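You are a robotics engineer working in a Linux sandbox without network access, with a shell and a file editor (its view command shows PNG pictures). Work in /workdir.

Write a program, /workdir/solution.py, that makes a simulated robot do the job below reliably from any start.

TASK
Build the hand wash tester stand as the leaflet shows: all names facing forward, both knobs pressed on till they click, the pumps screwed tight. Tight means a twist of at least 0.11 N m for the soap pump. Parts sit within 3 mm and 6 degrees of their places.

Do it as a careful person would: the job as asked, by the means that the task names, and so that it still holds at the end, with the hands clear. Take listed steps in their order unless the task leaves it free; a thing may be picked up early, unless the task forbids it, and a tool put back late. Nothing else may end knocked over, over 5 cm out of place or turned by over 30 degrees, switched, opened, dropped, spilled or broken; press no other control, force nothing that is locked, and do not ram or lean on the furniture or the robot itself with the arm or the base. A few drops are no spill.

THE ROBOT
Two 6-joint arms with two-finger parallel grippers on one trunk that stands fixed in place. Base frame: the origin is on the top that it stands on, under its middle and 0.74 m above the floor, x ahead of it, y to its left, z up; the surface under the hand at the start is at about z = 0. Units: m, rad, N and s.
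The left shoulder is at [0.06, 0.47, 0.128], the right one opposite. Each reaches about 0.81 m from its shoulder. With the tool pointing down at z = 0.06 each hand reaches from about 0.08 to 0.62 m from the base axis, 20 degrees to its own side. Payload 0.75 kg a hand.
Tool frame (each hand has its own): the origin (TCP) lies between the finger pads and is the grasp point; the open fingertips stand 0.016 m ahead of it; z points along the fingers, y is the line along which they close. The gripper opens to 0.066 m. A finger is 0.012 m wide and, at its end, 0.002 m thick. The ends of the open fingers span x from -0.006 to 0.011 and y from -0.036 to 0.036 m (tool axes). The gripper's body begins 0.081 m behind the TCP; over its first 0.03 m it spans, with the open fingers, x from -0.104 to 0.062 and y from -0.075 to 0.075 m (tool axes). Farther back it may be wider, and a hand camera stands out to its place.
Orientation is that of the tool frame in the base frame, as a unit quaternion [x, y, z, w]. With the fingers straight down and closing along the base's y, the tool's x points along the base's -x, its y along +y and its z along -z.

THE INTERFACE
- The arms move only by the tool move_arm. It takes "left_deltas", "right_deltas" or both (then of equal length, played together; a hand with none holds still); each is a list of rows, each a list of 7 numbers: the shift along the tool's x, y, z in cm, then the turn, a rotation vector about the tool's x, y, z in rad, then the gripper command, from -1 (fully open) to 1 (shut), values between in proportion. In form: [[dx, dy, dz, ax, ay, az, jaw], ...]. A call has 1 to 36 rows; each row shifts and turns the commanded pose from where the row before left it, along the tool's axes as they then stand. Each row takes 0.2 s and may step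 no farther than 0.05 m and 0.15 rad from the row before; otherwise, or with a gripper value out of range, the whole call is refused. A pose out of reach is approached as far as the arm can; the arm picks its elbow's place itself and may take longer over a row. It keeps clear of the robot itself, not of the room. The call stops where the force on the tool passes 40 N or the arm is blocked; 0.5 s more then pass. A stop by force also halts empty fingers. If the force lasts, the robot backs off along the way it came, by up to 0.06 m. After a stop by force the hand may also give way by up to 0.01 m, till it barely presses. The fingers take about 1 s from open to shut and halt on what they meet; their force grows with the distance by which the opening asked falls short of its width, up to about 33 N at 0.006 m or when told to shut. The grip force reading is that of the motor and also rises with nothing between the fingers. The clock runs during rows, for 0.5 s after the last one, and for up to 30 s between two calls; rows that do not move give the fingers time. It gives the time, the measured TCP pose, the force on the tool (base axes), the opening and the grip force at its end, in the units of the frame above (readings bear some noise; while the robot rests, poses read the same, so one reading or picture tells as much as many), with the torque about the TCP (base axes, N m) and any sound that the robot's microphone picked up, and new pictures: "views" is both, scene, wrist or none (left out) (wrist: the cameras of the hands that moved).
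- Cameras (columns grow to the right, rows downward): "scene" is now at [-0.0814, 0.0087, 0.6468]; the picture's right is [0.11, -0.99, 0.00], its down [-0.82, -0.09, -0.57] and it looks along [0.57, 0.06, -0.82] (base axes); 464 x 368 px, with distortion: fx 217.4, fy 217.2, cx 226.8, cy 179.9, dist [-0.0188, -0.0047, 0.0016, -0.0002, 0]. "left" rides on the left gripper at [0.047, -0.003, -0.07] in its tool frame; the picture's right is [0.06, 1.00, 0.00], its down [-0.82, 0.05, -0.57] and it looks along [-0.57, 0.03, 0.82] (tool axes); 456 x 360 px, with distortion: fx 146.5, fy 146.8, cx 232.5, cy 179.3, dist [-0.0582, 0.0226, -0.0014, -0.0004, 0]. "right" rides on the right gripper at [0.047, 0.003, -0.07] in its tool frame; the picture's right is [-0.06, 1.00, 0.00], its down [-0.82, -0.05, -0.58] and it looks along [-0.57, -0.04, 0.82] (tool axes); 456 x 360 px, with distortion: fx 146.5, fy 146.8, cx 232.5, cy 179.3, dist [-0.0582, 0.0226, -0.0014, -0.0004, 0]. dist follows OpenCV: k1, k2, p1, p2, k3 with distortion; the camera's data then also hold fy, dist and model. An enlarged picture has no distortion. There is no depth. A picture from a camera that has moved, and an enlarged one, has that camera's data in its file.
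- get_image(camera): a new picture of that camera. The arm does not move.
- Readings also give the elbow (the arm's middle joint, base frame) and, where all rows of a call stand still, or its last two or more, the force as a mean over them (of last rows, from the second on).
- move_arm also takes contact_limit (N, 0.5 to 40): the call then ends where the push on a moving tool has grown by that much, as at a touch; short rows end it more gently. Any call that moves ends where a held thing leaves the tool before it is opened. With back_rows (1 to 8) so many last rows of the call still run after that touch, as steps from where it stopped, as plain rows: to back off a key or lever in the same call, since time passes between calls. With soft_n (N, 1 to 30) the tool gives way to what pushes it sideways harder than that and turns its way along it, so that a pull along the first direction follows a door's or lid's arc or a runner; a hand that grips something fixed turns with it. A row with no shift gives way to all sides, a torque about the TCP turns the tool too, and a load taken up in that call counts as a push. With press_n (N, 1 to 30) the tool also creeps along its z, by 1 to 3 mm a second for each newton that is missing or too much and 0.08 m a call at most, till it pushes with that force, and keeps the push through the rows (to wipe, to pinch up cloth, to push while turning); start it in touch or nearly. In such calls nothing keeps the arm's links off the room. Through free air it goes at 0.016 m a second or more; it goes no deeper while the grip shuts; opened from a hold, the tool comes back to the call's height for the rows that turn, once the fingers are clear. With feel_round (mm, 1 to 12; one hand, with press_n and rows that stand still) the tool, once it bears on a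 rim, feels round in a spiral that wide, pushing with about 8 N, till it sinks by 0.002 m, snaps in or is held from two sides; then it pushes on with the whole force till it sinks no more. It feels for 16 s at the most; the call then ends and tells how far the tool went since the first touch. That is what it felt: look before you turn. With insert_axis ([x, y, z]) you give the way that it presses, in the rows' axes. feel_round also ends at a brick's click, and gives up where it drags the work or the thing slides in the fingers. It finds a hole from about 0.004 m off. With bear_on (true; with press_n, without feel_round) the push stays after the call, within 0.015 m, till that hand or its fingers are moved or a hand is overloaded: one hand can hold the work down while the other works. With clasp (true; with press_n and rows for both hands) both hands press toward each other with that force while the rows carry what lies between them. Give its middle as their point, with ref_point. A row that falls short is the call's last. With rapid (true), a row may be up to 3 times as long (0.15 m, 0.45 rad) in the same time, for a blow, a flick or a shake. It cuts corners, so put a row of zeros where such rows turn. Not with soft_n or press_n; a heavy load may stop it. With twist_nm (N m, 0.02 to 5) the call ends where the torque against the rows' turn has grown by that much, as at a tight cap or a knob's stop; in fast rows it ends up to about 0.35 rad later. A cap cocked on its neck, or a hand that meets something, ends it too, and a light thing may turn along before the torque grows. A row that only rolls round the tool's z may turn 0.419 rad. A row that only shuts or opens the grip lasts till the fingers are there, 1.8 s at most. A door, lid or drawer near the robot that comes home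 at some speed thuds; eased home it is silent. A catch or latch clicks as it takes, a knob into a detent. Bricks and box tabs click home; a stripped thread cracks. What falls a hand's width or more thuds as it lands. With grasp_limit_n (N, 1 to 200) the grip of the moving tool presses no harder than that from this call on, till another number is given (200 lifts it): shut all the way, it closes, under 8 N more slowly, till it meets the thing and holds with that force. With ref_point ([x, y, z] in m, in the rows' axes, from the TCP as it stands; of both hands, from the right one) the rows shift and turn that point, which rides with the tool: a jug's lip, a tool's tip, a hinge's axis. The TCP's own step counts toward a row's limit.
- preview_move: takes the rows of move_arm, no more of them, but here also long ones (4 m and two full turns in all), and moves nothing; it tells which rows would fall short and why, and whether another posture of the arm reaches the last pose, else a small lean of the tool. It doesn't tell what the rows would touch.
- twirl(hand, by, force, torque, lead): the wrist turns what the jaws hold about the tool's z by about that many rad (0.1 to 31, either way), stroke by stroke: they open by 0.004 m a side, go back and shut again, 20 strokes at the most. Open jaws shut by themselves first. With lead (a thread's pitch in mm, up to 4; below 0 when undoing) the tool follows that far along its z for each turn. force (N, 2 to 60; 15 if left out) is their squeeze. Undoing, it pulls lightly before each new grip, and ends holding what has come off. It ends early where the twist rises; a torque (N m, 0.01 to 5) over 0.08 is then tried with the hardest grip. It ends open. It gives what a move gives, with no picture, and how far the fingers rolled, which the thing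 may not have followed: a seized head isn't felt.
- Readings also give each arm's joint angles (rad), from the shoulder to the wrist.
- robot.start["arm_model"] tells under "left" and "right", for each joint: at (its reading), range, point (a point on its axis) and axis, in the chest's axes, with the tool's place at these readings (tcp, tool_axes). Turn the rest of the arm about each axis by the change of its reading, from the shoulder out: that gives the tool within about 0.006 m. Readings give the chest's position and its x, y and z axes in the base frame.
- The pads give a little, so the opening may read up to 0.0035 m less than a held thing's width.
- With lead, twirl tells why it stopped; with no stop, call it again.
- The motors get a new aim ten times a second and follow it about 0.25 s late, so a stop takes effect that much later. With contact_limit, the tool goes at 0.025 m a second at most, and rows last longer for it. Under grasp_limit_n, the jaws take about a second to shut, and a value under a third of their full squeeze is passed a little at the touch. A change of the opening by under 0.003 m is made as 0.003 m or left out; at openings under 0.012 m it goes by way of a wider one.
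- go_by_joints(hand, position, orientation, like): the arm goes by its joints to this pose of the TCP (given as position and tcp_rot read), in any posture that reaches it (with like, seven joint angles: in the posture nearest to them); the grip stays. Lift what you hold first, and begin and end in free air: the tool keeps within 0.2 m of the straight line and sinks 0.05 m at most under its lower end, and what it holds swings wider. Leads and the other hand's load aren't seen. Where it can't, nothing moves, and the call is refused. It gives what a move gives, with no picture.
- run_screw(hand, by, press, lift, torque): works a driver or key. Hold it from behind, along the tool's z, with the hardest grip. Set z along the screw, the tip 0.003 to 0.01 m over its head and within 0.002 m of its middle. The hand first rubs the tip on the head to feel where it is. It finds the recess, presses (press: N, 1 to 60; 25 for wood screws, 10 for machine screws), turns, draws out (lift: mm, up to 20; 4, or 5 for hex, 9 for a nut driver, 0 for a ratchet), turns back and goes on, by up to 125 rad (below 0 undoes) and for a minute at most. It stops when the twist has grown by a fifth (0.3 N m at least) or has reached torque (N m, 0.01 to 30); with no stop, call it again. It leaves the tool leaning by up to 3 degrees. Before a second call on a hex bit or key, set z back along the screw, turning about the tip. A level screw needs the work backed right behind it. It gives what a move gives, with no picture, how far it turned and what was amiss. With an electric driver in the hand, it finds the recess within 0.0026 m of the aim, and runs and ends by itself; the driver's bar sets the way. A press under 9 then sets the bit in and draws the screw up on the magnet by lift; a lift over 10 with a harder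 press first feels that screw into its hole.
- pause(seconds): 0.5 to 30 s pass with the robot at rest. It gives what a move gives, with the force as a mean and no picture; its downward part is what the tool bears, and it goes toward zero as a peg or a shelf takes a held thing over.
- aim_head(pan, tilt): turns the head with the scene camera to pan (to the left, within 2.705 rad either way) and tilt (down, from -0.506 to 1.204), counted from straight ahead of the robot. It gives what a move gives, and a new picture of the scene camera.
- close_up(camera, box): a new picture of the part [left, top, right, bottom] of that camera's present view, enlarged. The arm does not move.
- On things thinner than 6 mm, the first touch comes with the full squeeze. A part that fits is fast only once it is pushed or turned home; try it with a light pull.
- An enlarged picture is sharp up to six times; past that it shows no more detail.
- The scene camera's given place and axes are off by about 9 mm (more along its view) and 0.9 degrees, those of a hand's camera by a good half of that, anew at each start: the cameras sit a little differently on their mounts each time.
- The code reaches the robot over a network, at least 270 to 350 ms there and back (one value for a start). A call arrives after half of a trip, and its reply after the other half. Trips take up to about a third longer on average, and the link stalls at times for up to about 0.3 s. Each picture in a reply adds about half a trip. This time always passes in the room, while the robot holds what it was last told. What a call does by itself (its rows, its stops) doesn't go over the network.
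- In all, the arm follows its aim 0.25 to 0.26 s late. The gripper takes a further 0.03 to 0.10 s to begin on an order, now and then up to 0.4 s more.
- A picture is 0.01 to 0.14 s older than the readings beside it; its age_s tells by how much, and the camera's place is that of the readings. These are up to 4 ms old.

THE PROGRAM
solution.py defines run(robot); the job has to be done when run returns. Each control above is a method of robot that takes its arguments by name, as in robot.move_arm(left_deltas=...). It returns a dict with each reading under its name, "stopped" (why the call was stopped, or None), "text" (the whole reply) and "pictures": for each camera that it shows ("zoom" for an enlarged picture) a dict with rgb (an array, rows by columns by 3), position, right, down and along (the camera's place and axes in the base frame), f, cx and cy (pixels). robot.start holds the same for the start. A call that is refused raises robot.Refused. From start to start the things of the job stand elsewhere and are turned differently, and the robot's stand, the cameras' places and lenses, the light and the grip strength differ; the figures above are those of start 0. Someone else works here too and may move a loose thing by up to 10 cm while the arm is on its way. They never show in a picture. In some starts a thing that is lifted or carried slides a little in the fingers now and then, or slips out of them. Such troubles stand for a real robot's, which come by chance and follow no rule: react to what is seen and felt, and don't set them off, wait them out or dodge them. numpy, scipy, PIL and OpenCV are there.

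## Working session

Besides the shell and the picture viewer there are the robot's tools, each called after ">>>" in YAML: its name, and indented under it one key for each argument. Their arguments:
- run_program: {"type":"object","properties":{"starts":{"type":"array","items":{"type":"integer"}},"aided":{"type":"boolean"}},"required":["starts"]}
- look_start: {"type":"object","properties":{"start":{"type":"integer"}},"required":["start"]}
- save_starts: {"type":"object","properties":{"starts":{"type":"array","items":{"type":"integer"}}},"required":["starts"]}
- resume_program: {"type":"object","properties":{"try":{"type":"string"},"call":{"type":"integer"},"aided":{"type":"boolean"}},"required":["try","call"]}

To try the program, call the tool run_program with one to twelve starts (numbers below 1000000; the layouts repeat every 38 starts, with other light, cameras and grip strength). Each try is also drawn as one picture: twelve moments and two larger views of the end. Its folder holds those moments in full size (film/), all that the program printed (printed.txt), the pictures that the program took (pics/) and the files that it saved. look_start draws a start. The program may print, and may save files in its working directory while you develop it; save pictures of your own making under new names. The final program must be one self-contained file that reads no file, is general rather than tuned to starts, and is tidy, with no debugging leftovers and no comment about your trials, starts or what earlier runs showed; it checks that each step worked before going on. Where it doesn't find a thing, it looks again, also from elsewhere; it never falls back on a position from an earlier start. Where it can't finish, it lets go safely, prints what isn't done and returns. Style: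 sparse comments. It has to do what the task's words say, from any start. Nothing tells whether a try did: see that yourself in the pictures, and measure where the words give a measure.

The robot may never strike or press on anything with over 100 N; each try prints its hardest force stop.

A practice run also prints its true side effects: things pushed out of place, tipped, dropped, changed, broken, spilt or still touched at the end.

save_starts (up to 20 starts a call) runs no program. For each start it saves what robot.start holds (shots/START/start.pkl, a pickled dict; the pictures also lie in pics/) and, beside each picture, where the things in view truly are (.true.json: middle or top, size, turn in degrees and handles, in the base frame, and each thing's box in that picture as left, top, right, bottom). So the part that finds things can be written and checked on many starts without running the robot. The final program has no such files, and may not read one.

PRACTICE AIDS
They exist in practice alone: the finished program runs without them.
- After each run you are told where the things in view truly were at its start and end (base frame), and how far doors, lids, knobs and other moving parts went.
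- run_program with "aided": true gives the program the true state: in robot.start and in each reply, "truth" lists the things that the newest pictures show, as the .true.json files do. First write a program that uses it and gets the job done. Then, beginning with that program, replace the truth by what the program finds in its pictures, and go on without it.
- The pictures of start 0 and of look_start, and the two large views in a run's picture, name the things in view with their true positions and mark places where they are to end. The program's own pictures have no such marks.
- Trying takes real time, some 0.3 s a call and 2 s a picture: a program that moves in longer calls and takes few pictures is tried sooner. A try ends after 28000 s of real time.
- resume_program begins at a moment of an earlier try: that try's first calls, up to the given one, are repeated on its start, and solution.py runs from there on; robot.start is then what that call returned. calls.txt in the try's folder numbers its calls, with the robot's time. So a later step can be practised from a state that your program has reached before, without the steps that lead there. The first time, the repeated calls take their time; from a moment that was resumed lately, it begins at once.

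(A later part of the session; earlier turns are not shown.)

```bash
cd /workdir; cat src/50_calibration.py src/60_search.py
```

```text
# ---------------------------------------------------------------- calibration

def whitener(covariance, floor):
    return np.linalg.cholesky(inv(covariance + np.diag(np.repeat(floor, 3) ** 2))).T


def finger_sights(view, opening, mount):
    view.fingers = []
    return [Sight(view, shape, "black", Guess(shift(side * opening / 2 * Y)), mount) for side, shape in FINGERS.items()]


def find_mount(arm, views):
    """Where the camera sits on the hand, from the open fingers in its pictures."""
    mount = Guess(arm.nominal_mount, (6, 6, 6, 0.5, 0.5, 0.5))
    sights = [sight for view in views for sight in finger_sights(view, arm.opening, mount)]
    best, width = np.zeros((1, 6)), 1.2
    rng = np.random.default_rng(0)
    for blur in (6, 4, 2.5, 1.5):
        tries = best[rng.integers(len(best), size=500)] + rng.normal(0, width, (500, 6)) * [1, 1, 1, 0, 0, 0]
        score = sum(s.contrast(s.varied(s.points, mount, tries), blur) for s in sights[:6] if s.choose())
        best, width = tries[np.argsort(-score)[:6]], width * 0.4
        mount.u = best[0]
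    fit(sights)
    return mount


def viewpoints(target, distances, count, tilt=1.1, seed=0):
    """Random tool poses whose camera has the target in clear view, beside the fingers."""
    rng = np.random.default_rng(seed)
    lean, roll = rng.uniform(-np.pi, np.pi, (2, count))
    poses = spin(Z, lean) @ spin(Y, np.pi - rng.uniform(0, tilt, count)) @ spin(Z, roll)
    ahead = np.outer(rng.uniform(*distances, count), unit(np.array([-0.12, 0, 1]))) + [0.047, 0, -0.07]
    return shift(target) @ poses @ shift(-ahead)


def calibration_poses(room, arm, target, count):
    poses = viewpoints(target, (0.22, 0.42), 4000)
    q = arm.solve(poses)
    q = q[(arm.leeway(q) > 0.2) & (poses[:, 2, 3] > 0.19) & (np.abs(q[:, 3]) < 1.6)]
    q = q[room.transit_gap(arm, q) > 0.04]
    chosen = [arm.q]
    for _ in range(count):
        apart = norm((q[:, None] - np.array(chosen)) * [2, 2, 1.5, 1, 1.5, 0.5], axis=2).min(1)
        chosen.append(q[np.argmax(apart)])
    return arm.tool(np.array(sorted(chosen[1:], key=lambda q: q[3] + q[5])))


def adjust(room, base, records, mounts):
    """Solves for the joints' zeros, the cameras' places and the base's pose. Returns each record's misfit."""
    per_arm = np.concatenate([np.array([1, 1, 1, 3, 3, 5]) * DEG, np.repeat([6 * MM, 0.5 * DEG], 3)])
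    spread = np.concatenate([per_arm, per_arm, np.array([6, 6, 10]) * MM, np.full(3, 0.7 * DEG),
                             np.array([20, 20, 0.2]) * MM, np.array([0.05, 0.05, 3]) * DEG])
    start = base.pose

    def apply(u):
        x = (u * spread).reshape(-1, 6)
        for arm, zero, twist in zip(room.arms, x[0:4:2], x[1:4:2]):
            arm.zero, arm.mount = zero, nudge(arm.nominal_mount, twist, arm.nominal_mount[:3, 3])
        room.head.error = nudge(np.eye(4), x[4], np.zeros(3))
        base.pose = nudge(start, x[5], start[:3, 3])

    def misfits(u):
        apply(u)
        rows = [weight @ offset(seen.pose, then @ inv(base.pose) @ camera.locate(view).pose, seen.pivot)
                for camera, view, then, seen, weight in records]
        rows += [whitener(seen.covariance, (0.4 * MM, 0.1 * DEG)) @ offset(seen.pose, arm.mount, seen.pivot)
                 for arm, seen in mounts.items()]
        return np.concatenate(rows + [u])

    result = least_squares(misfits, least_squares(misfits, np.zeros(36), max_nfev=6).x, loss="soft_l1", f_scale=2, max_nfev=12)
    return norm(misfits(result.x)[:6 * len(records)].reshape(-1, 6), axis=1)


def base_record(room, base, camera, view, spread):
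    """Measures a camera's pose against the base."""
    rough = Guess(view.pose, spread)
    sight = Sight(view, base.shape, "wood", Guess(base.pose), rough, room.screens(base))
    sight.seek(rough, 6, 3000)
    fit([sight], (5, 3))
    sight.camera = seen = Guess(rough.pose, (30, 30, 30, 10, 10, 10), base.pose[:3, 3])
    fit([sight])
    if sight.share < 0.75 or sight.count < 80:
        return []
    return [(camera, view, base.pose, seen, whitener(0.2 * seen.covariance, (0.25 * MM, 0.08 * DEG)))]


def calibrate(room, base):
    """Looks at the base from many sides and fits the arms' errors. False if the pictures don't agree."""
    corners = carry(base.pose, base.shape.corners)
    records, mounts = base_record(room, base, room.head, room.head.shoot(corners), (3, 3, 3, 0.2, 0.2, 0.2)), {}
    for arm in room.arms:
        views, nominal = [], []
        for pose in calibration_poses(room, arm, base.pose[:3, 3], 9):
            room.travel(arm, pose, 0.035)
            views.append(arm.shoot())
            nominal.append(offset(arm.nominal_mount, inv(arm.read_pose()) @ views[-1].given, np.zeros(3)))
        room.park(arm)
        arm.nominal_mount = nudge(arm.nominal_mount, np.mean(nominal, 0), np.zeros(3))
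        mounts[arm] = find_mount(arm, views)
        arm.mount = mounts[arm].pose
        for view in views:
            records += base_record(room, base, arm, arm.locate(view), (10, 10, 10, 3, 3, 4))
    good = [record for record, misfit in zip(records, adjust(room, base, records, mounts)) if misfit < 7]
    if min(sum(record[0] is arm for record in good) for arm in room.arms) < 7:
        return False
    misfit = adjust(room, base, good, mounts)
    note("calibrated", len(records), misfit.round(1), [(a.zero / DEG, offset(a.nominal_mount, a.mount, a.mount[:3, 3]) / U6) for a in room.arms])
    return True


# ---------------------------------------------------------------- finding things

def table_grid(step):
    axes = [np.linspace(low, high, 2 * int((high - low) / step) + 3)[1::2] for low, high in TABLE.T]
    return np.array([(x, y, 0) for x in axes[0] for y in axes[1]])


def sweep(view, thing, rest, centre, radius):
    """For each turn of a thing that rests near `centre`, its best (score, pose) by its outline."""
    kind, eye = thing.kind, view.pose[:3, 3]
    cell, level = kind.grain / 2 * MM, carry(rest, kind.middle)[2]

    def flat(points):
        xy = eye + (points - eye) * (level - eye[2]) / np.minimum(points[:, 2:] - eye[2], -0.05) - centre
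        return (xy[:, 0] + 1j * xy[:, 1]) / cell

    def channels(z, polar=1.0, plain=1.0):
        doubled = z * z / (np.abs(z) + 1e-9)
        return np.stack([polar * z.real, polar * z.imag, plain * doubled.real, plain * doubled.imag], -1).astype(np.float32)

    sides = kind.sides if abs(rest[2, 2]) > 0.9 else 1
    reach = norm(carry(rest, kind.shape.corners)[:, :2], axis=1).max()
    yaws = circle(int(2 * np.pi * reach / cell / 4 / sides) + 1) / sides if sides else np.zeros(1)
    outlines = []
    for pose in shift(centre) @ spin(Z, yaws) @ rest:
        index, points, out, outline = kind.shape.seen_from(carry(inv(pose), eye))
        at, ahead, outside = (flat(carry(pose, (points + MM * d)[outline])) for d in (0, kind.shape.along[index], out))
        normal = 1j * (ahead - at) / (np.abs(ahead - at) + 1e-9)
        outlines.append((pose, at, normal * np.sign((normal.conj() * (outside - at)).real)))
    half, slack = int(max(np.abs(at).max() for _, at, _ in outlines)) + 2, int(radius / cell) + 1
    x, y = np.mgrid[-half - slack:half + slack + 1, -half - slack:half + slack + 1] * cell
    uv = view.project(centre + np.stack([x, y, 0 * x + level], -1))
    image = sample(view.tone(thing.tone), uv)
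    fall = -ndimage.gaussian_filter(image, 1.3, (1, 0)) - 1j * ndimage.gaussian_filter(image, 1.3, (0, 1))
    plain = (1 + REVERSED.get(thing.tone, -1)) / 2
    field = channels(fall / (np.abs(fall) + 0.06 - 0.04 * plain) * view.inside(uv), 1 - plain, plain)
    found = []
    for pose, at, normal in outlines:
        template = np.zeros((2 * half + 1, 2 * half + 1, 4), np.float32)
        np.add.at(template, (np.rint(at.real).astype(int) + half, np.rint(at.imag).astype(int) + half), channels(normal))
        _, score, _, (j, i) = cv2.minMaxLoc(cv2.matchTemplate(field, template, cv2.TM_CCORR))
        found.append((score / len(at), shift(cell * np.array([i - slack, j - slack, 0])) @ pose))
    return found


def candidates(room, views, thing):
    """Where the thing might be: (score, pose, rest, view)."""
    kind, holder, known = thing.kind, room.all(HOLDER)[0], views[0].maps
    if (kind, thing.tone) not in known:
        places, found = [], known.setdefault((kind, thing.tone), [])
        for rest in kind.rests:
            height = np.ptp(carry(rest, kind.shape.points)[:, 2])
            radius = np.clip(1.6 * kind.grain * MM * views[0].pose[2, 3] / height, 0.025, 0.1)
            places += [(rest, centre, radius) for centre in table_grid(2 * radius)]
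        if kind is PUMP and holder.pose is not None:
            places.append((shift(HOLDER_TOP * MM * Z), holder.middle * [1, 1, 0], 0.055))
        spread = np.random.default_rng(0).uniform(-1.1, 1.1, (1, 1500, 3)) * [1, 1, 0]
        for rest, centre, radius in places:
            patch = centre + carry(rest, kind.middle) + spread * radius
            left = np.ones(patch.shape[:2], bool)
            for view in sorted(views, key=lambda view: -view.inside(view.project(patch), 10).sum()):
                uv = view.project(patch)
                likely = left & view.inside(uv) & ((sample(view.tone(thing.tone), uv) > 0.5) | (thing.tone in REVERSED))
                left &= ~view.inside(uv, 10)
                if likely.any() and between(centre - view.pose[:3, 3], -Z) < 1.05:
                    found += [(score + 0.08 * (rest is kind.rests[0]), pose, rest, view)
                              for score, pose in sweep(view, thing, rest, centre, radius) if score > 0.17]
    return known[kind, thing.tone]


def lumps(kind, pose):
    """Points well inside a thing."""
    return carry(pose, np.vstack([(s.centre + s.corners[::len(s.corners) // 8]) / 2 for s in kind.shape.solids]))


def sight_of(room, thing, view, slack):
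    """Fits a resting thing that may be `slack` mm off. The sight's `quality` tells how well it fits."""
    kind, pose = thing.kind, thing.settled()
    middle = carry(pose, kind.middle)
    turning = slack * MM / kind.radius / DEG * bool(kind.sides or abs(pose[2, 2]) < 0.9)
    tipping = (5, 5) if thing.crooked else (4 if kind is PUMP else 0.4, 0.4)
    guess = Guess(pose, (slack, slack, 1 + 0.3 * tipping[0], *tipping, turning), middle, levelled(pose)[:3, :3])
    sight = Sight(view, thing.shape, thing.tone, guess, screens=room.screens(thing, *room.all(BAR_REST)))
    sight.seek(guess, kind.grain, 800)
    sight = fit_from_many(sight, 16 if thing.tone in REVERSED else 2)
    sight.quality = sight.share * min(sight.cover / 0.5, sight.count / 20, 1)
    inner = lumps(kind, np.eye(4))[:8]
    inner = inner[sight.shows(inner)]
    if thing.tone not in REVERSED:
        sight.quality *= min(np.sum(sample(sight.tone, sight.pixels(inner)[None])) / len(inner) / 0.4, 1) if len(inner) else 0
    return sight


def read_name(thing, sight):
    """Adds to the evidence on which face bears the name: print is rough, a blank face is smooth."""
    half, y, low, high = thing.kind.name_zone
    z, x = np.mgrid[low:high:0.5, -half:half:0.5]
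    for k, face in enumerate(thing.kind.faces):
        points = carry(face, np.stack([x, 0 * x + y, z], -1) * MM)
        pose, uv = sight.thing.pose @ face, sight.pixels(points)
        facing = -unit(sight.camera.pose[:3, 3] - carry(sight.thing.pose, points.mean((0, 1)))) @ pose[:3, 1]
        sharpness = abs(np.linalg.det([uv[0, 2] - uv[0, 0], uv[2, 0] - uv[0, 0]])) / norm(uv[2, 0] - uv[0, 0])
        if facing > 0.25 and sharpness > 0.6 and sight.shows(points[::3, ::3].reshape(-1, 3)).all():
            shade = sample(sight.view.rgb.mean(2), uv)
            strokes = ndimage.gaussian_filter(shade, (2.5, 1)) - ndimage.gaussian_filter(shade, (2.5, 3.5))
            rough = np.percentile(np.abs(strokes), 80) / shade.mean() + 1e-6
            LOG.append(("face", thing.name, pose, facing, sharpness, rough, shade))  # note(
            thing.evidence[k] += np.clip(2 * np.log(rough / 0.034), -1, 1.5) * min(2.5 * facing * sharpness, 2)


def find_nozzle(thing, sight):
    scores = {}
    for angle in circle(36):
        trial = Sight(sight.view, pump_shape(angle), "white", sight.thing, sight.camera, sight.screens)
        if carry(sight.thing.pose, trial.shape.solids[-1].corners)[:, 2].min() > -0.004 and trial.choose():
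            trial.match(1.2)
            close = np.clip(1.5 - np.abs(trial.misses(trial.uv)) / np.maximum(1.2 * trial.scale, 1.5), 0, 1)
            scores[angle] = np.sum(np.where(trial.outline, trial.weight * close - 0.45, 2.3 * trial.weight * close - 0.3))
            scores[angle] += 2 * (angle == thing.nozzle)
    thing.nozzle = max(scores, key=scores.get, default=None)


def measure(room, thing, view, slack=3, needed=0.55):
    """Updates a thing from a view, if it is about where it was."""
    sight = sight_of(room, thing, view, slack)
    note("measure", thing.name, sight.quality, sight.cover, offset(thing.pose, sight.thing.pose, thing.middle) / U6, show=[sight])
    if sight.quality < needed:
        return False
    thing.pose = sight.thing.pose
    if thing.kind.name_zone:
        read_name(thing, sight)
    if thing.kind is PUMP:
        find_nozzle(thing, sight)
    return True


def spot(room, thing, camera, views):
    """Finds a thing in views from where the camera now is, and confirms it in a close-up."""
    kind, others = thing.kind, room.screens(thing, *room.all(BAR_REST))
    solids = others + [(solid, np.eye(4)) for solid in FIXTURES]
    options = sorted(candidates(room, views, thing), key=lambda option: -option[0])
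    tried, fits = [], []
    for score, pose, rest, view in options:
        inner = lumps(kind, pose)
        if len(tried) >= 8 or any(norm(inner[:, None] - t, axis=2).min(1).max() < 0.3 * kind.radius for t in tried):
            continue
        if (any(solid.gap(carry(inv(at), inner[:8])).min() < 0 for solid, at in solids)
                or hidden(inner, view.pose[:3, 3], others).mean() > 0.7):
            continue
        tried.append(inner)
        trial = Thing(kind, thing.tone)
        trial.pose, trial.rest, trial.crooked = pose, rest, kind is PUMP and rest[2, 2] > 0.9
        sight = sight_of(room, trial, view, kind.grain)
        trial.pose = sight.thing.pose
        fits.append((sight.quality + score, sight.quality, trial))
    note("spot", thing.name, [(round(float(a - b), 2), round(float(b), 2)) for a, b, _ in fits])
    for _, quality, trial in sorted(fits, key=lambda f: -f[0])[:2]:
        thing.pose, thing.rest, thing.crooked, thing.nozzle = trial.pose, trial.rest, trial.crooked, None
        thing.evidence = -10.0 * ((trial.pose @ kind.faces)[:, 2, 2] < -0.5)
        if quality > 0.45 and measure(room, thing, camera.shoot(thing.corners), 2, 0.62):
            return True
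    thing.pose = None
    return False


def survey(room, things):
    """Looks for things all over the table with the scene camera."""
    room.park()
    xs, ys = ((0.02, 0.3), (0.28, 0.68)), ((-0.48, -0.14), (-0.17, 0.17), (0.14, 0.52))
    views = [room.head.shoot(np.array(list(itertools.product(x, y, (0, 0.05)))), 0) for x in xs for y in ys]
    for thing in things:
        spot(room, thing, room.head, views)
    LOG.append(("survey", views))  # note(


def best_viewpoint(room, target, distances, worth, seed=0):
    """The arm and the free pose from which its camera sees the target, by the worth of the camera's place."""
    poses, options = viewpoints(target, distances, 1500, seed=seed), []
    for arm in room.arms:
        q, eyes = arm.solve(poses), (poses @ arm.mount)[:, :3, 3]
        merit = np.where((arm.leeway(q) > 0.05) & (poses[:, 2, 3] > 0.1), worth(eyes), -9)
        merit -= 0.04 * np.abs(q - arm.q).max(1) + 0.2 * np.maximum(np.abs(q[:, 3]) - 1.2, 0)
        best = np.argsort(-merit)[:120]
        best = best[(merit[best] > -5) & (room.transit_gap(arm, q[best]) > 0.03)]
        options += [(merit[k], arm, poses[k]) for k in best[:1]]
    if not options:
        raise Failed("no hand can get a view of that place")
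    return max(options, key=lambda option: option[0])[1:]


def visit(room, arm, pose):
    room.park(room.other(arm))
    room.travel(arm, pose)


def explore(room, things, looks):
    """Searches with the hands' cameras, first where the scene camera can't see."""
    points = table_grid(0.02) + 0.01 * Z
    points = points[clearance(np.append(points, 0 * points[:, :1], 1)[:, None], room.obstacles(), floor=False) > 0.008]
    need = 0.03 + hidden(points, room.head.eye()[:3, 3], room.screens())
    need *= np.min([norm(points - arm.shoulder, axis=1) for arm in room.arms], 0) < 0.68
    close = norm(points[:, None] - points, axis=2) < 0.09
    for look in range(looks):
        missing = [thing for thing in things if thing.pose is None]
        if not missing:
            return
        zone = close[np.argmax(close @ need)]
        target = np.average(points[zone], 0, need[zone] + 1e-9)
        try:
            arm, pose = best_viewpoint(room, target, (0.25, 0.33), lambda eyes: unit(eyes - target)[:, 2], look)
            visit(room, arm, pose)
            view = arm.shoot(points[zone], 25)
            for thing in missing:
                spot(room, thing, arm, [view])
            need[view.inside(view.project(points), 20) & ~hidden(points, view.pose[:3, 3], room.screens())] *= 0.1
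        except Failed as failure:
            print(failure)
        need[zone] *= 0.4


def find_front(room, thing):
    """Looks at the faces that may bear the name."""
    for look in range(3):
        if thing.front_known:
            break
        faces = (thing.pose @ thing.kind.faces)[thing.evidence > thing.evidence.max() - 1]
        half, y, low, _ = np.array(thing.kind.name_zone) * MM

        def worth(eyes):
            clear = [~np.any([hidden(carry(face, [x, y, low]), eyes, room.screens(thing)) for x in (-half, half)], 0)
                     * np.clip(-4 * unit(eyes - carry(face, [0, y, low])) @ face[:3, 1] - 1.2, 0, 1) for face in faces]
            return np.minimum(np.sum(clear, 0), len(faces) - 1)

        arm, pose = best_viewpoint(room, thing.middle, (0.17, 0.4), worth, look)
        visit(room, arm, pose)
        if not measure(room, thing, arm.shoot(thing.corners)):
            raise Lost(thing)
    if thing.front_known:
        face = thing.kind.faces[np.argmax(thing.evidence)]
        thing.pose, thing.rest, thing.evidence = thing.pose @ face, thing.rest @ face, 1.5 * (np.arange(len(thing.evidence)) == 0)


def find_leaflet(room):
    guess = Guess(shift(0.52 * X), (15, 50, 0, 0, 0, 3))
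    sight = Sight(room.head.shoot(), LEAFLET.shape, "white", guess)
    sight.reversed = -1
    sight.seek(guess, LEAFLET.grain, 3000)
    fit([sight], (8, 5))
    note("leaflet", sight.share, guess.pose[:3, 3] * 1000, show=[sight])
    room.all(LEAFLET)[0].pose = guess.pose


def fit_stand(room, view, pose, slack=2.5, screens=()):
    """Fits the base with all that is on it: its pose, and how many edge samples were found and expected."""
    room.put_base(levelled(pose))
    guess = Guess(room.base.pose, (slack, slack, 1.2, 0.4, 0.4, slack / 3), room.base.middle)
    sights = [Sight(view, Shape(thing.shape.step).join(thing.shape, inv(guess.pose) @ thing.pose), thing.tone, guess,
                    screens=room.screens(thing) + list(screens))
              for thing in room.things if thing is room.base or thing.placed and thing.kind.sides]
    if slack > 3:
        sights[0].seek(guess, slack, 800)
    fit(sights, (4, 2.5, 1.5, 1))
    found, expected = sum(s.count for s in sights), sum(s.outline.sum() for s in sights)
    note("base", found / max(expected, 1), found, offset(pose, guess.pose, view.pose[:3, 3] * [1, 1, 0]) / U6, np.sqrt(np.diag(guess.covariance)) / U6, show=sights)
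    room.put_base(pose)
    return guess.pose, found, expected


def see_base(room, view, screens=(), slack=2.5):
    """Updates the base's pose, if the view shows enough of it. False if it isn't there."""
    pose, found, expected = fit_stand(room, view, room.base.pose, slack, screens)
    if found > max(0.55 * expected, 40):
        room.put_base(pose)
    return found > 0.55 * (expected - 50)


def find_base(room):
    room.put_base(None)
    view, tried, fits = room.head.shoot(), [], []
    for _, pose, _, _ in sorted(candidates(room, [view], room.base), key=lambda option: -option[0]):
        corners = carry(pose, BASE.shape.corners)
        if len(tried) < 8 and all(np.abs(corners - other).max() > 0.025 for other in tried):
            tried.append(corners)
            fits.append(fit_stand(room, view, pose, 6))
    for pose, _, _ in sorted(fits, key=lambda f: -f[1] / (f[2] + 20))[:2]:
        room.put_base(pose)
        if see_base(room, room.head.shoot(room.base.corners)):
            return room.put_base(levelled(room.base.pose))
    room.put_base(None)
    raise Failed("the base is nowhere to be seen")


def check_base(room):
    room.park()
    view = room.head.shoot()
    if room.base.pose is None or not see_base(room, view, slack=5):
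        find_base(room)
    return view


def refresh(room, wanted):
    """Checks that the loose things are where they were, and looks for the ones that aren't."""
    before, room.picture = room.picture, check_base(room)
    loose = [thing for thing in room.things if not thing.placed and thing.kind not in (BASE, LEAFLET, BAR_REST)]
    for thing in loose if before else ():
        if thing.pose is None or hidden(thing.corners, room.head.eye()[:3, 3], room.screens(thing)).mean() > 0.6:
            continue
        uv = room.picture.project(thing.corners)
        patch = np.stack(np.meshgrid(*np.linspace(uv.min(0) - 2, uv.max(0) + 2, 30).T), -1)
        alike = np.corrcoef([sample(view.rgb, patch).ravel() for view in (before, room.picture)])[0, 1]
        if not alike > 0.9 and not measure(room, thing, room.head.shoot(thing.corners), 5, 0.5):
            thing.pose = None
    missing = [thing for thing in loose if thing.pose is None]
    if any(not thing.sought or thing is wanted for thing in missing):
        survey(room, missing)
        room.unseen = []
        explore(room, missing, 4 + 4 * wanted.failures * (wanted.pose is None))
    for thing in loose:
        thing.sought = thing.pose is None
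    bar, rest = room.all(BAR) + room.all(BAR_REST)
    if rest.pose is None and bar.pose is not None:
        rest.pose = levelled(bar.pose)
```

```bash
cd /workdir; cat src/70_plan.py src/80_handling.py
```

```text
# ---------------------------------------------------------------- choosing grasps

WIDE, NARROW = 0.014, 0.008  # how much wider than a thing the fingers open


def way_out(kind, pose):
    """The lift that frees a thing from where it rests."""
    return pose[:3, 2] * kind.hover if pose[2, 2] > 0.9 else 0.04 * Z


def usable(thing, grasps):
    """The grasps in which the hand touches the thing with its pads alone."""
    solids, good = [(solid, np.eye(4)) for solid in thing.shape.solids], np.zeros(len(grasps), bool)
    for width in set(thing.kind.widths[thing.kind.widths < OPEN]):
        hands = inv(grasps) @ shift(np.outer([0, -0.01, -0.025], Z))[:, None]
        gaps = clearance(place_balls(hands, hand_balls(width + 0.004)), solids, 0.002, floor=False)
        good |= (gaps.min(0) > 0) & (thing.kind.width(grasps) == width)
    return grasps[good]


def merits(room, arm, thing, poses, grasps, slack=NARROW):
    """How good each grasp is for taking or leaving the thing at each pose; -inf where it can't be done."""
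    kind = thing.kind
    least_gap, least_leeway = (0.001, 0.06) if len(grasps) > 1 else (-0.001, 0.01)  # a chosen grasp gets some grace
    tools = poses[:, None] @ inv(grasps)
    merit = np.full(tools.shape[:2], -np.inf)
    level = np.abs(tools[..., 2, 1]) < (0.2 if kind.sides and not thing.crooked else 0.55)
    for width in set(kind.widths):
        chosen = level & (tools[..., 2, 2] < -0.1) & (kind.width(grasps) == width)
        if not chosen.any():
            continue
        _, first, copies = np.unique(tools[chosen].round(4).reshape(-1, 16) + 0.0, True, True, axis=0)
        tool, lift = tools[chosen][first], way_out(kind, poses[0])
        q = arm.solve(np.array([tool @ shift(-f * kind.standoff * Z) for f in (0, 0.25, 0.55, 1)]
                               + [shift(f * lift) @ tool for f in (0.5, 1)]))
        leeway = np.minimum(arm.leeway(q).min(0), 0.9 - np.abs(q - q[0]).max((0, 2)))
        gap, reached = np.full(len(tool), -1.0), leeway > least_leeway
        if reached.any():
            balls = arm.balls(q[:, reached], width + slack) * [1, 1, 1, 1.15]
            gap[reached] = clearance(balls, room.obstacles(thing), 0.012).min(0)
        worth = (np.log(np.maximum(gap, 3e-4) / 0.012) + 0.5 * np.log(np.clip(leeway, 1e-3, 0.35) / 0.35)
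                 - 0.7 * between(tool[:, :3, 2], -Z) ** 2 - 3 * np.abs(tool[:, 2, 1]) - 0.1 * np.abs(q[0, :, 3])
                 - 0.3 * (tool @ arm.mount)[:, 2, 2] - 0.5 * (width < 0.015))
        merit[chosen] = np.where(gap > least_gap, worth, -np.inf)[copies.ravel()]
    return merit - 300 * (carry(grasps, kind.hold)[:, 2] - kind.depth)


def best_carry(room, thing, takes, poses):
    """For each pose the best way to bring the thing there: (merit, arm, grasp)."""
    best = [(-np.inf, None, None)] * len(poses)
    for arm, (grasps, taking) in takes.items():
        if len(grasps):
            total = merits(room, arm, thing, poses, grasps) + taking
            best = [max(old, (row.max(), arm, grasps[row.argmax()]), key=lambda way: way[0]) for old, row in zip(best, total)]
    return best


def feasible(room, thing, poses):
    """For each arm the grasps that work at any of the poses, and their merits. Failures shuffle their order."""
    grasps, ways, rng = usable(thing, thing.kind.grasps), {}, np.random.default_rng(thing.failures)
    for arm in room.arms:
        merit = merits(room, arm, thing, poses, grasps).max(0) + rng.normal(0, 0.2 * max(thing.failures - 1, 0), len(grasps))
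        ways[arm] = grasps[merit > -np.inf], merit[merit > -np.inf]
    return ways


def free_spots(room, thing):
    """Places to set a thing down, those first that both arms reach well."""
    points, radius = table_grid(0.02), min(thing.kind.radius, 0.055)
    balls = np.append(points + 0.02 * Z, np.full((len(points), 1), 0.7 * radius if thing.kind is BOTTLE else radius), 1)
    gaps = clearance(balls[:, None], room.obstacles(thing), floor=False)
    reach = np.max([norm(points - arm.shoulder, axis=1) for arm in room.arms], 0)
    spots = []
    for k in np.argsort(np.maximum(reach, 0.55) - 3 * gaps):
        if gaps[k] > 0.015 and points[k, 0] > 0.09 and all(norm(points[k] - other) > 0.05 for other in spots):
            spots.append(points[k])
    return spots[:20]


def staging_poses(room, thing, spot, rest):
    poses = shift(spot) @ spin(Z, circle(12)) @ rest
    free = clearance(place_balls(poses, thing.kind.balls), room.obstacles(thing), floor=False) > 0.004
    return poses[free & (carry(rest, thing.shape.corners)[:, 2].min() > -0.004)]


def plan_detour(room, thing, takes, goals):
    """Where to set a thing down so that it can be taken anew and brought to its place: (arm, grasp, pose)."""
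    kind, wants, options = thing.kind, feasible(room, thing, goals), []
    rests = [kind.resting(rest @ face) for rest in kind.rests[:1 if kind is PUMP else 2] for face in kind.faces]
    rests = list({tuple(rest[2].round(3)): rest for rest in rests if kind is not BOTTLE or rest[2, 2] > 0.9}.values())
    for spot in free_spots(room, thing):
        for rest in rests:
            poses = staging_poses(room, thing, spot, rest)
            there = best_carry(room, thing, takes, poses) if len(poses) else []
            if any(arm for _, arm, _ in there):
                upright = rest[2, :3] @ goals[0, 2, :3]
                options += [(merit + max(onward[0], -30) + 2 * upright, arm, grasp, pose) for (merit, arm, grasp), onward, pose
                            in zip(there, best_carry(room, thing, wants, poses), poses) if arm]
        if sum(option[0] > -7 for option in options) > 8:
            break
    if not options:
        raise Failed(f"no hand can move the {thing.name}")
    note("detour", max(o[0] for o in options), len(options))
    return max(options, key=lambda option: option[0])[1:]


def free_seats(room, thing):
    """The poses on the base that the thing may end in."""
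    kind = thing.kind
    if kind.sides:
        return thing.seat @ (kind.faces if kind is BAR else inv(kind.faces[[np.argmax(thing.evidence)]]))
    taken = [other.seat[0, 3] for other in room.all(kind) if other.placed]
    xs = [x for x in (POST_X if kind is KNOB else POCKET_X) if not np.isclose(x * MM, taken).any()]
    return np.concatenate([seat(x, ROW_Y, THREAD_TOP if kind is PUMP else BAR_Z + BAR_THICKNESS) @ spin(Z, circle(24)) for x in xs])


def plan(room, thing, takes, direct=True):
    """The next carry: (arm, grasp, seat, None), or (arm, grasp, None, a pose on the table) if it needs a new grasp."""
    seats = free_seats(room, thing)
    goals = room.base.pose @ seats
    ways = [(merit + 15 * norm(goal[:3, 3] - arm.shoulder) * (thing.kind is PUMP), arm, grasp, seat, None)
            for (merit, arm, grasp), goal, seat in zip(best_carry(room, thing, takes, goals), goals, seats) if arm]
    if ways and direct and thing.front_known:
        return max(ways, key=lambda way: way[0])[1:]
    arm, grasp, pose = plan_detour(room, thing, takes, goals)
    return arm, grasp, None, pose


# ---------------------------------------------------------------- taking and placing

def refit(room, thing, view, pose, spread, axes=np.eye(3)):
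    """Fits a thing that most likely is at `pose`, but may have got off by about `spread`."""
    still, moved = (Sight(view, thing.shape, thing.tone, Guess(pose, s, carry(pose, thing.kind.hold), axes), screens=room.screens(thing))
                    for s in (np.minimum(spread, (1, 1, 1, 0.3, 0.3, 0.3)), spread))
    fit([still], (1.5, 1, 0.8))
    moved = fit_from_many(moved, 1 if still.share > 0.8 else 16)
    return moved if moved.share > max(still.share + 0.12, 0.65) and moved.count > 12 else still


def check_hold(arm):
    if arm.opening < arm.held.kind.width(arm.grasp) - 0.008:
        thing, arm.held = arm.held, None
        raise Failed(f"the {thing.name} slipped out of the fingers")


def see_held(room, arm, view):
    """Updates how the held thing sits in the fingers. Returns what it hides."""
    check_hold(arm)
    thing = arm.held
    sight = refit(room, thing, view, view.tool @ arm.grasp, (4, 0.6, 4, 1.5, 8, 1.5), view.tool[:3, :3])
    note("held", thing.name, sight.share, sight.count, offset(arm.grasp, inv(view.tool) @ sight.thing.pose, carry(arm.grasp, thing.kind.hold)) / U6, show=[sight])
    if sight.share > 0.55:
        arm.grasp = inv(view.tool) @ sight.thing.pose
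    return [(solid, view.tool @ arm.grasp) for solid in thing.shape.solids]


def reach_in(arm, tool, opening, distance):
    """Moves the fingers along their own line to a pose."""
    near = tool @ shift(-0.008 * Z)
    arm.jaw = opening
    arm.glide(tool @ shift(-distance * Z), near, step=0.008, dwell=2, contact_limit=18)
    arm.learn(near)
    arm.glide(tool, start=near, step=0.003)
    note("at grasp", offset(tool, arm.pose, tool[:3, 3]) / U6)


def take(room, arm, thing, grasp):
    kind, width = thing.kind, thing.kind.width(grasp)
    arm.jaw = OPEN
    visit(room, arm, thing.pose @ inv(grasp) @ shift(-kind.standoff * Z))
    if not measure(room, thing, arm.shoot(thing.corners, 25), 6, 0.5):
        raise Lost(thing)
    slacks = [s for s in np.linspace(NARROW, WIDE, 4) if merits(room, arm, thing, thing.pose[None], grasp[None], s) > -np.inf]
    if not slacks or not len(usable(thing, grasp[None])):
        raise Failed(f"the {thing.name} needs another grasp")
    tool = thing.pose @ inv(grasp)
    reach_in(arm, tool, width + slacks[-1], 0.85 * kind.standoff)
    arm.grip(0, grasp_limit_n=200)
    note("gripped", thing.name, arm.opening * 1000, arm.reading("gripper_force"))
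    if not -0.005 < arm.opening - width < 0.003:
        raise Failed(f"the fingers missed the {thing.name}")
    slid = carry(inv(arm.pose) @ thing.pose, kind.hold) - carry(grasp, kind.hold)
    arm.held, arm.grasp, arm.origin = thing, shift(slid * [1, 0, 1]) @ grasp, shift(way_out(kind, thing.pose)) @ tool
    thing.pose, thing.crooked = None, False
    arm.glide(arm.origin, step=0.008)
    see_held(room, arm, arm.shoot())


def let_go(arm, distance):
    thing, arm.held = arm.held, None
    if thing:
        thing.pose = arm.pose @ arm.grasp
    arm.grip(arm.opening + NARROW + MM)
    arm.glide(arm.pose @ shift(-distance * Z), step=0.01)


def look_at_stand(room, arm):
    view = arm.shoot()
    if not see_base(room, view, see_held(room, arm, view) if arm.held else ()):
        raise Lost(room.base)
    return view


def check_seat(room, arm, thing):
    """Looks whether a thing that was let go sits in its place."""
    arm.grip(OPEN)
    view = look_at_stand(room, arm)
    sight = refit(room, thing, view, thing.pose, (2, 2, 4, 5, 5, 3))
    error = offset(thing.pose, sight.thing.pose, thing.middle)
    note("seated", thing.name, sight.share, sight.cover, error / U6, show=[sight])
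    if sight.share > 0.7 and (norm(error[:3]) > 0.004 or norm(error[3:]) > 7 * DEG):
        thing.pose, thing.placed, thing.crooked = sight.thing.pose, False, True
        raise Failed(f"the {thing.name} sits badly")


def push_till_click(arm, clicks):
    """Pushes straight down, harder and harder, till more than so many clicks have been heard."""
    start = arm.pose
    with suppress(Failed):
        for force in (7, 12, 17, 22, 26, 30, 33, 34):
            if arm.link.clicks == clicks and (start - arm.pose)[2, 3] < 0.01:
                arm.lean(force * Z)
                note("lean", arm.reading("contact_force"), (arm.pose - start)[:3, 3] / MM)
    arm.take_over()
    return arm.link.clicks > clicks


def insert(room, arm, seat):
    """Lines the held thing up over its seat by the hand's camera and feels it in."""
    thing, kind, clicks = arm.held, arm.held.kind, room.link.clicks

    def tool_at(height):
        return room.base.pose @ seat @ shift(height * Z) @ inv(arm.grasp)

    def look():
        look_at_stand(room, arm)
        if np.any(np.abs(offset(planned, tool_at(0), planned[:3, 3])) > np.repeat([0.01, 6 * DEG], 3)):
            raise Failed(f"the {thing.name} has slid in the fingers")

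    planned = tool_at(0)
    visit(room, arm, tool_at(kind.hover))
    for attempt in range(3):
        look()
        top = tool_at(kind.entry + 0.012)
        arm.glide(tool_at(0.95 * kind.hover), top, step=0.006, dwell=2)
        arm.learn(top)
        look()
        inward = 0.001 * unit((arm.shoulder - top[:3, 3]) * [1, 1, 0])  # a push sends the soft arm outward
        arm.glide(*[shift(inward) @ tool_at(kind.entry + h) for h in (0.007, -0.006)], start=top, step=0.003)
        note("before", offset(tool_at(0), arm.pose, carry(room.base.pose @ seat, np.zeros(3))) / U6)
        feeling = {"feel_round": 6 + attempt} if (arm.pose - tool_at(kind.entry))[2, 3] > -0.004 else {}
        arm.press(10, 3 if feeling else 12, **feeling)
        note("felt", offset(tool_at(0), arm.pose, carry(room.base.pose @ seat, np.zeros(3))) / U6, arm.opening * 1000)
        check_hold(arm)
        if (arm.pose - tool_at(0))[2, 3] < (0.0035 + 0.004 * attempt if kind is PUMP else 0.45 * kind.entry):
            thing.done = kind is KNOB and push_till_click(arm, clicks)
            thing.seat, thing.placed = seat, True
            let_go(arm, kind.standoff)
            room.put_base(room.base.pose)
            return check_seat(room, arm, thing) if kind.sides else None
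        arm.glide(shift(0.6 * kind.entry * Z) @ arm.pose, tool_at(kind.hover), step=0.006)
    raise Failed(f"the {thing.name} won't go in")


def set_down(room, arm, pose):
    thing, kind = arm.held, arm.held.kind
    visit(room, arm, shift(0.035 * Z) @ pose @ inv(arm.grasp))
    see_held(room, arm, arm.shoot())
    near = shift(0.008 * Z) @ pose @ inv(arm.grasp)
    arm.glide(near, step=0.006, dwell=2)
    arm.learn(near)
    arm.glide(shift(-0.0095 * Z) @ near, start=near, step=0.003)
    let_go(arm, kind.standoff)
    arm.grip(OPEN)
    thing.pose, thing.rest = pose, kind.resting(pose)
    if not measure(room, thing, arm.shoot(thing.corners, 25), 5, 0.5):
        raise Lost(thing)


def bring(room, thing):
    """Moves a thing to its seat, or else to a place from where that can be done."""
    fresh = not room.bearer
    if fresh:
        if thing.pose is None:
            raise Failed(f"the {thing.name} is nowhere to be seen")
        find_front(room, thing)
        arm, grasp, _, _ = plan(room, thing, feasible(room, thing, thing.pose[None]))
        note("take", thing.name, arm.name, thing.middle, (thing.pose @ inv(grasp))[:3, 2])
        take(room, arm, thing, grasp)
    arm = room.bearer
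    _, _, seat, pose = plan(room, thing, {arm: (arm.grasp[None], 0)}, fresh or thing.failures % 2)
    if seat is None:
        note("stage", pose[:3, 3])
        thing.detours += 1
        set_down(room, arm, pose)
    else:
        note("insert", seat[0, 3], (room.base.pose @ seat @ inv(arm.grasp))[:3, 2])
        insert(room, arm, seat)


def check_name(room, thing):
    """Reads once more, on the stand, which way a name faces."""
    thing.evidence = np.where(thing.kind.faces[:, 2, 2] > 0, 0.3 * thing.evidence, -10)
    measure(room, thing, room.head.shoot(thing.corners, 4), 1)
    note("name", thing.name, thing.evidence)
    room.put_base(room.base.pose)
    if thing.evidence.max() > max(thing.evidence[0], 0) + 1:
        thing.placed, thing.crooked = False, True
        raise Failed(f"the name on the {thing.name} doesn't face forward")
    thing.done = True


def from_above(room, arm, thing, height, angles, opening):
    """Upright poses of the pads' middle over a thing on the stand, and their joint angles; only the free ones."""
    tools = shift(thing.pose[:3, 3] + height * Z) @ spin(Z, angles) @ spin(Y, np.pi) @ shift(-PADS)
    q = arm.solve(tools)
    free = (arm.leeway(q - arm.zero) > 0.02) & (clearance(arm.balls(q, opening), room.obstacles(thing)) > 0)
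    return tools[free], q[free]


def nearest_arm(room, thing, height):
    for arm in sorted(room.arms, key=lambda arm: norm(arm.shoulder - thing.middle)):
        if len(from_above(room, arm, thing, height, circle(12), 0)[0]):
            return arm
    raise Failed(f"no hand reaches over the {thing.name}")


def press_home(room, knob):
    """Pushes a knob that hasn't clicked with the fingertips."""
    arm, clicks = nearest_arm(room, knob, 0.034), room.link.clicks
    tools, q = from_above(room, arm, knob, 0.034, circle(12), 0.006)
    tool, before, arm.jaw = tools[np.argmin(np.abs(q[:, 5]))], knob.middle, 0.006
    visit(room, arm, shift(0.05 * Z) @ tool)
    look_at_stand(room, arm)
    reach_in(arm, shift(knob.middle - before) @ tool, 0.006, 0.04)
    knob.done = push_till_click(arm, clicks)
    arm.glide(shift(0.05 * Z) @ tool)
    if not knob.done:
        knob.placed, knob.crooked = not knob.failures % 2, True
        raise Failed("the knob didn't click")
```

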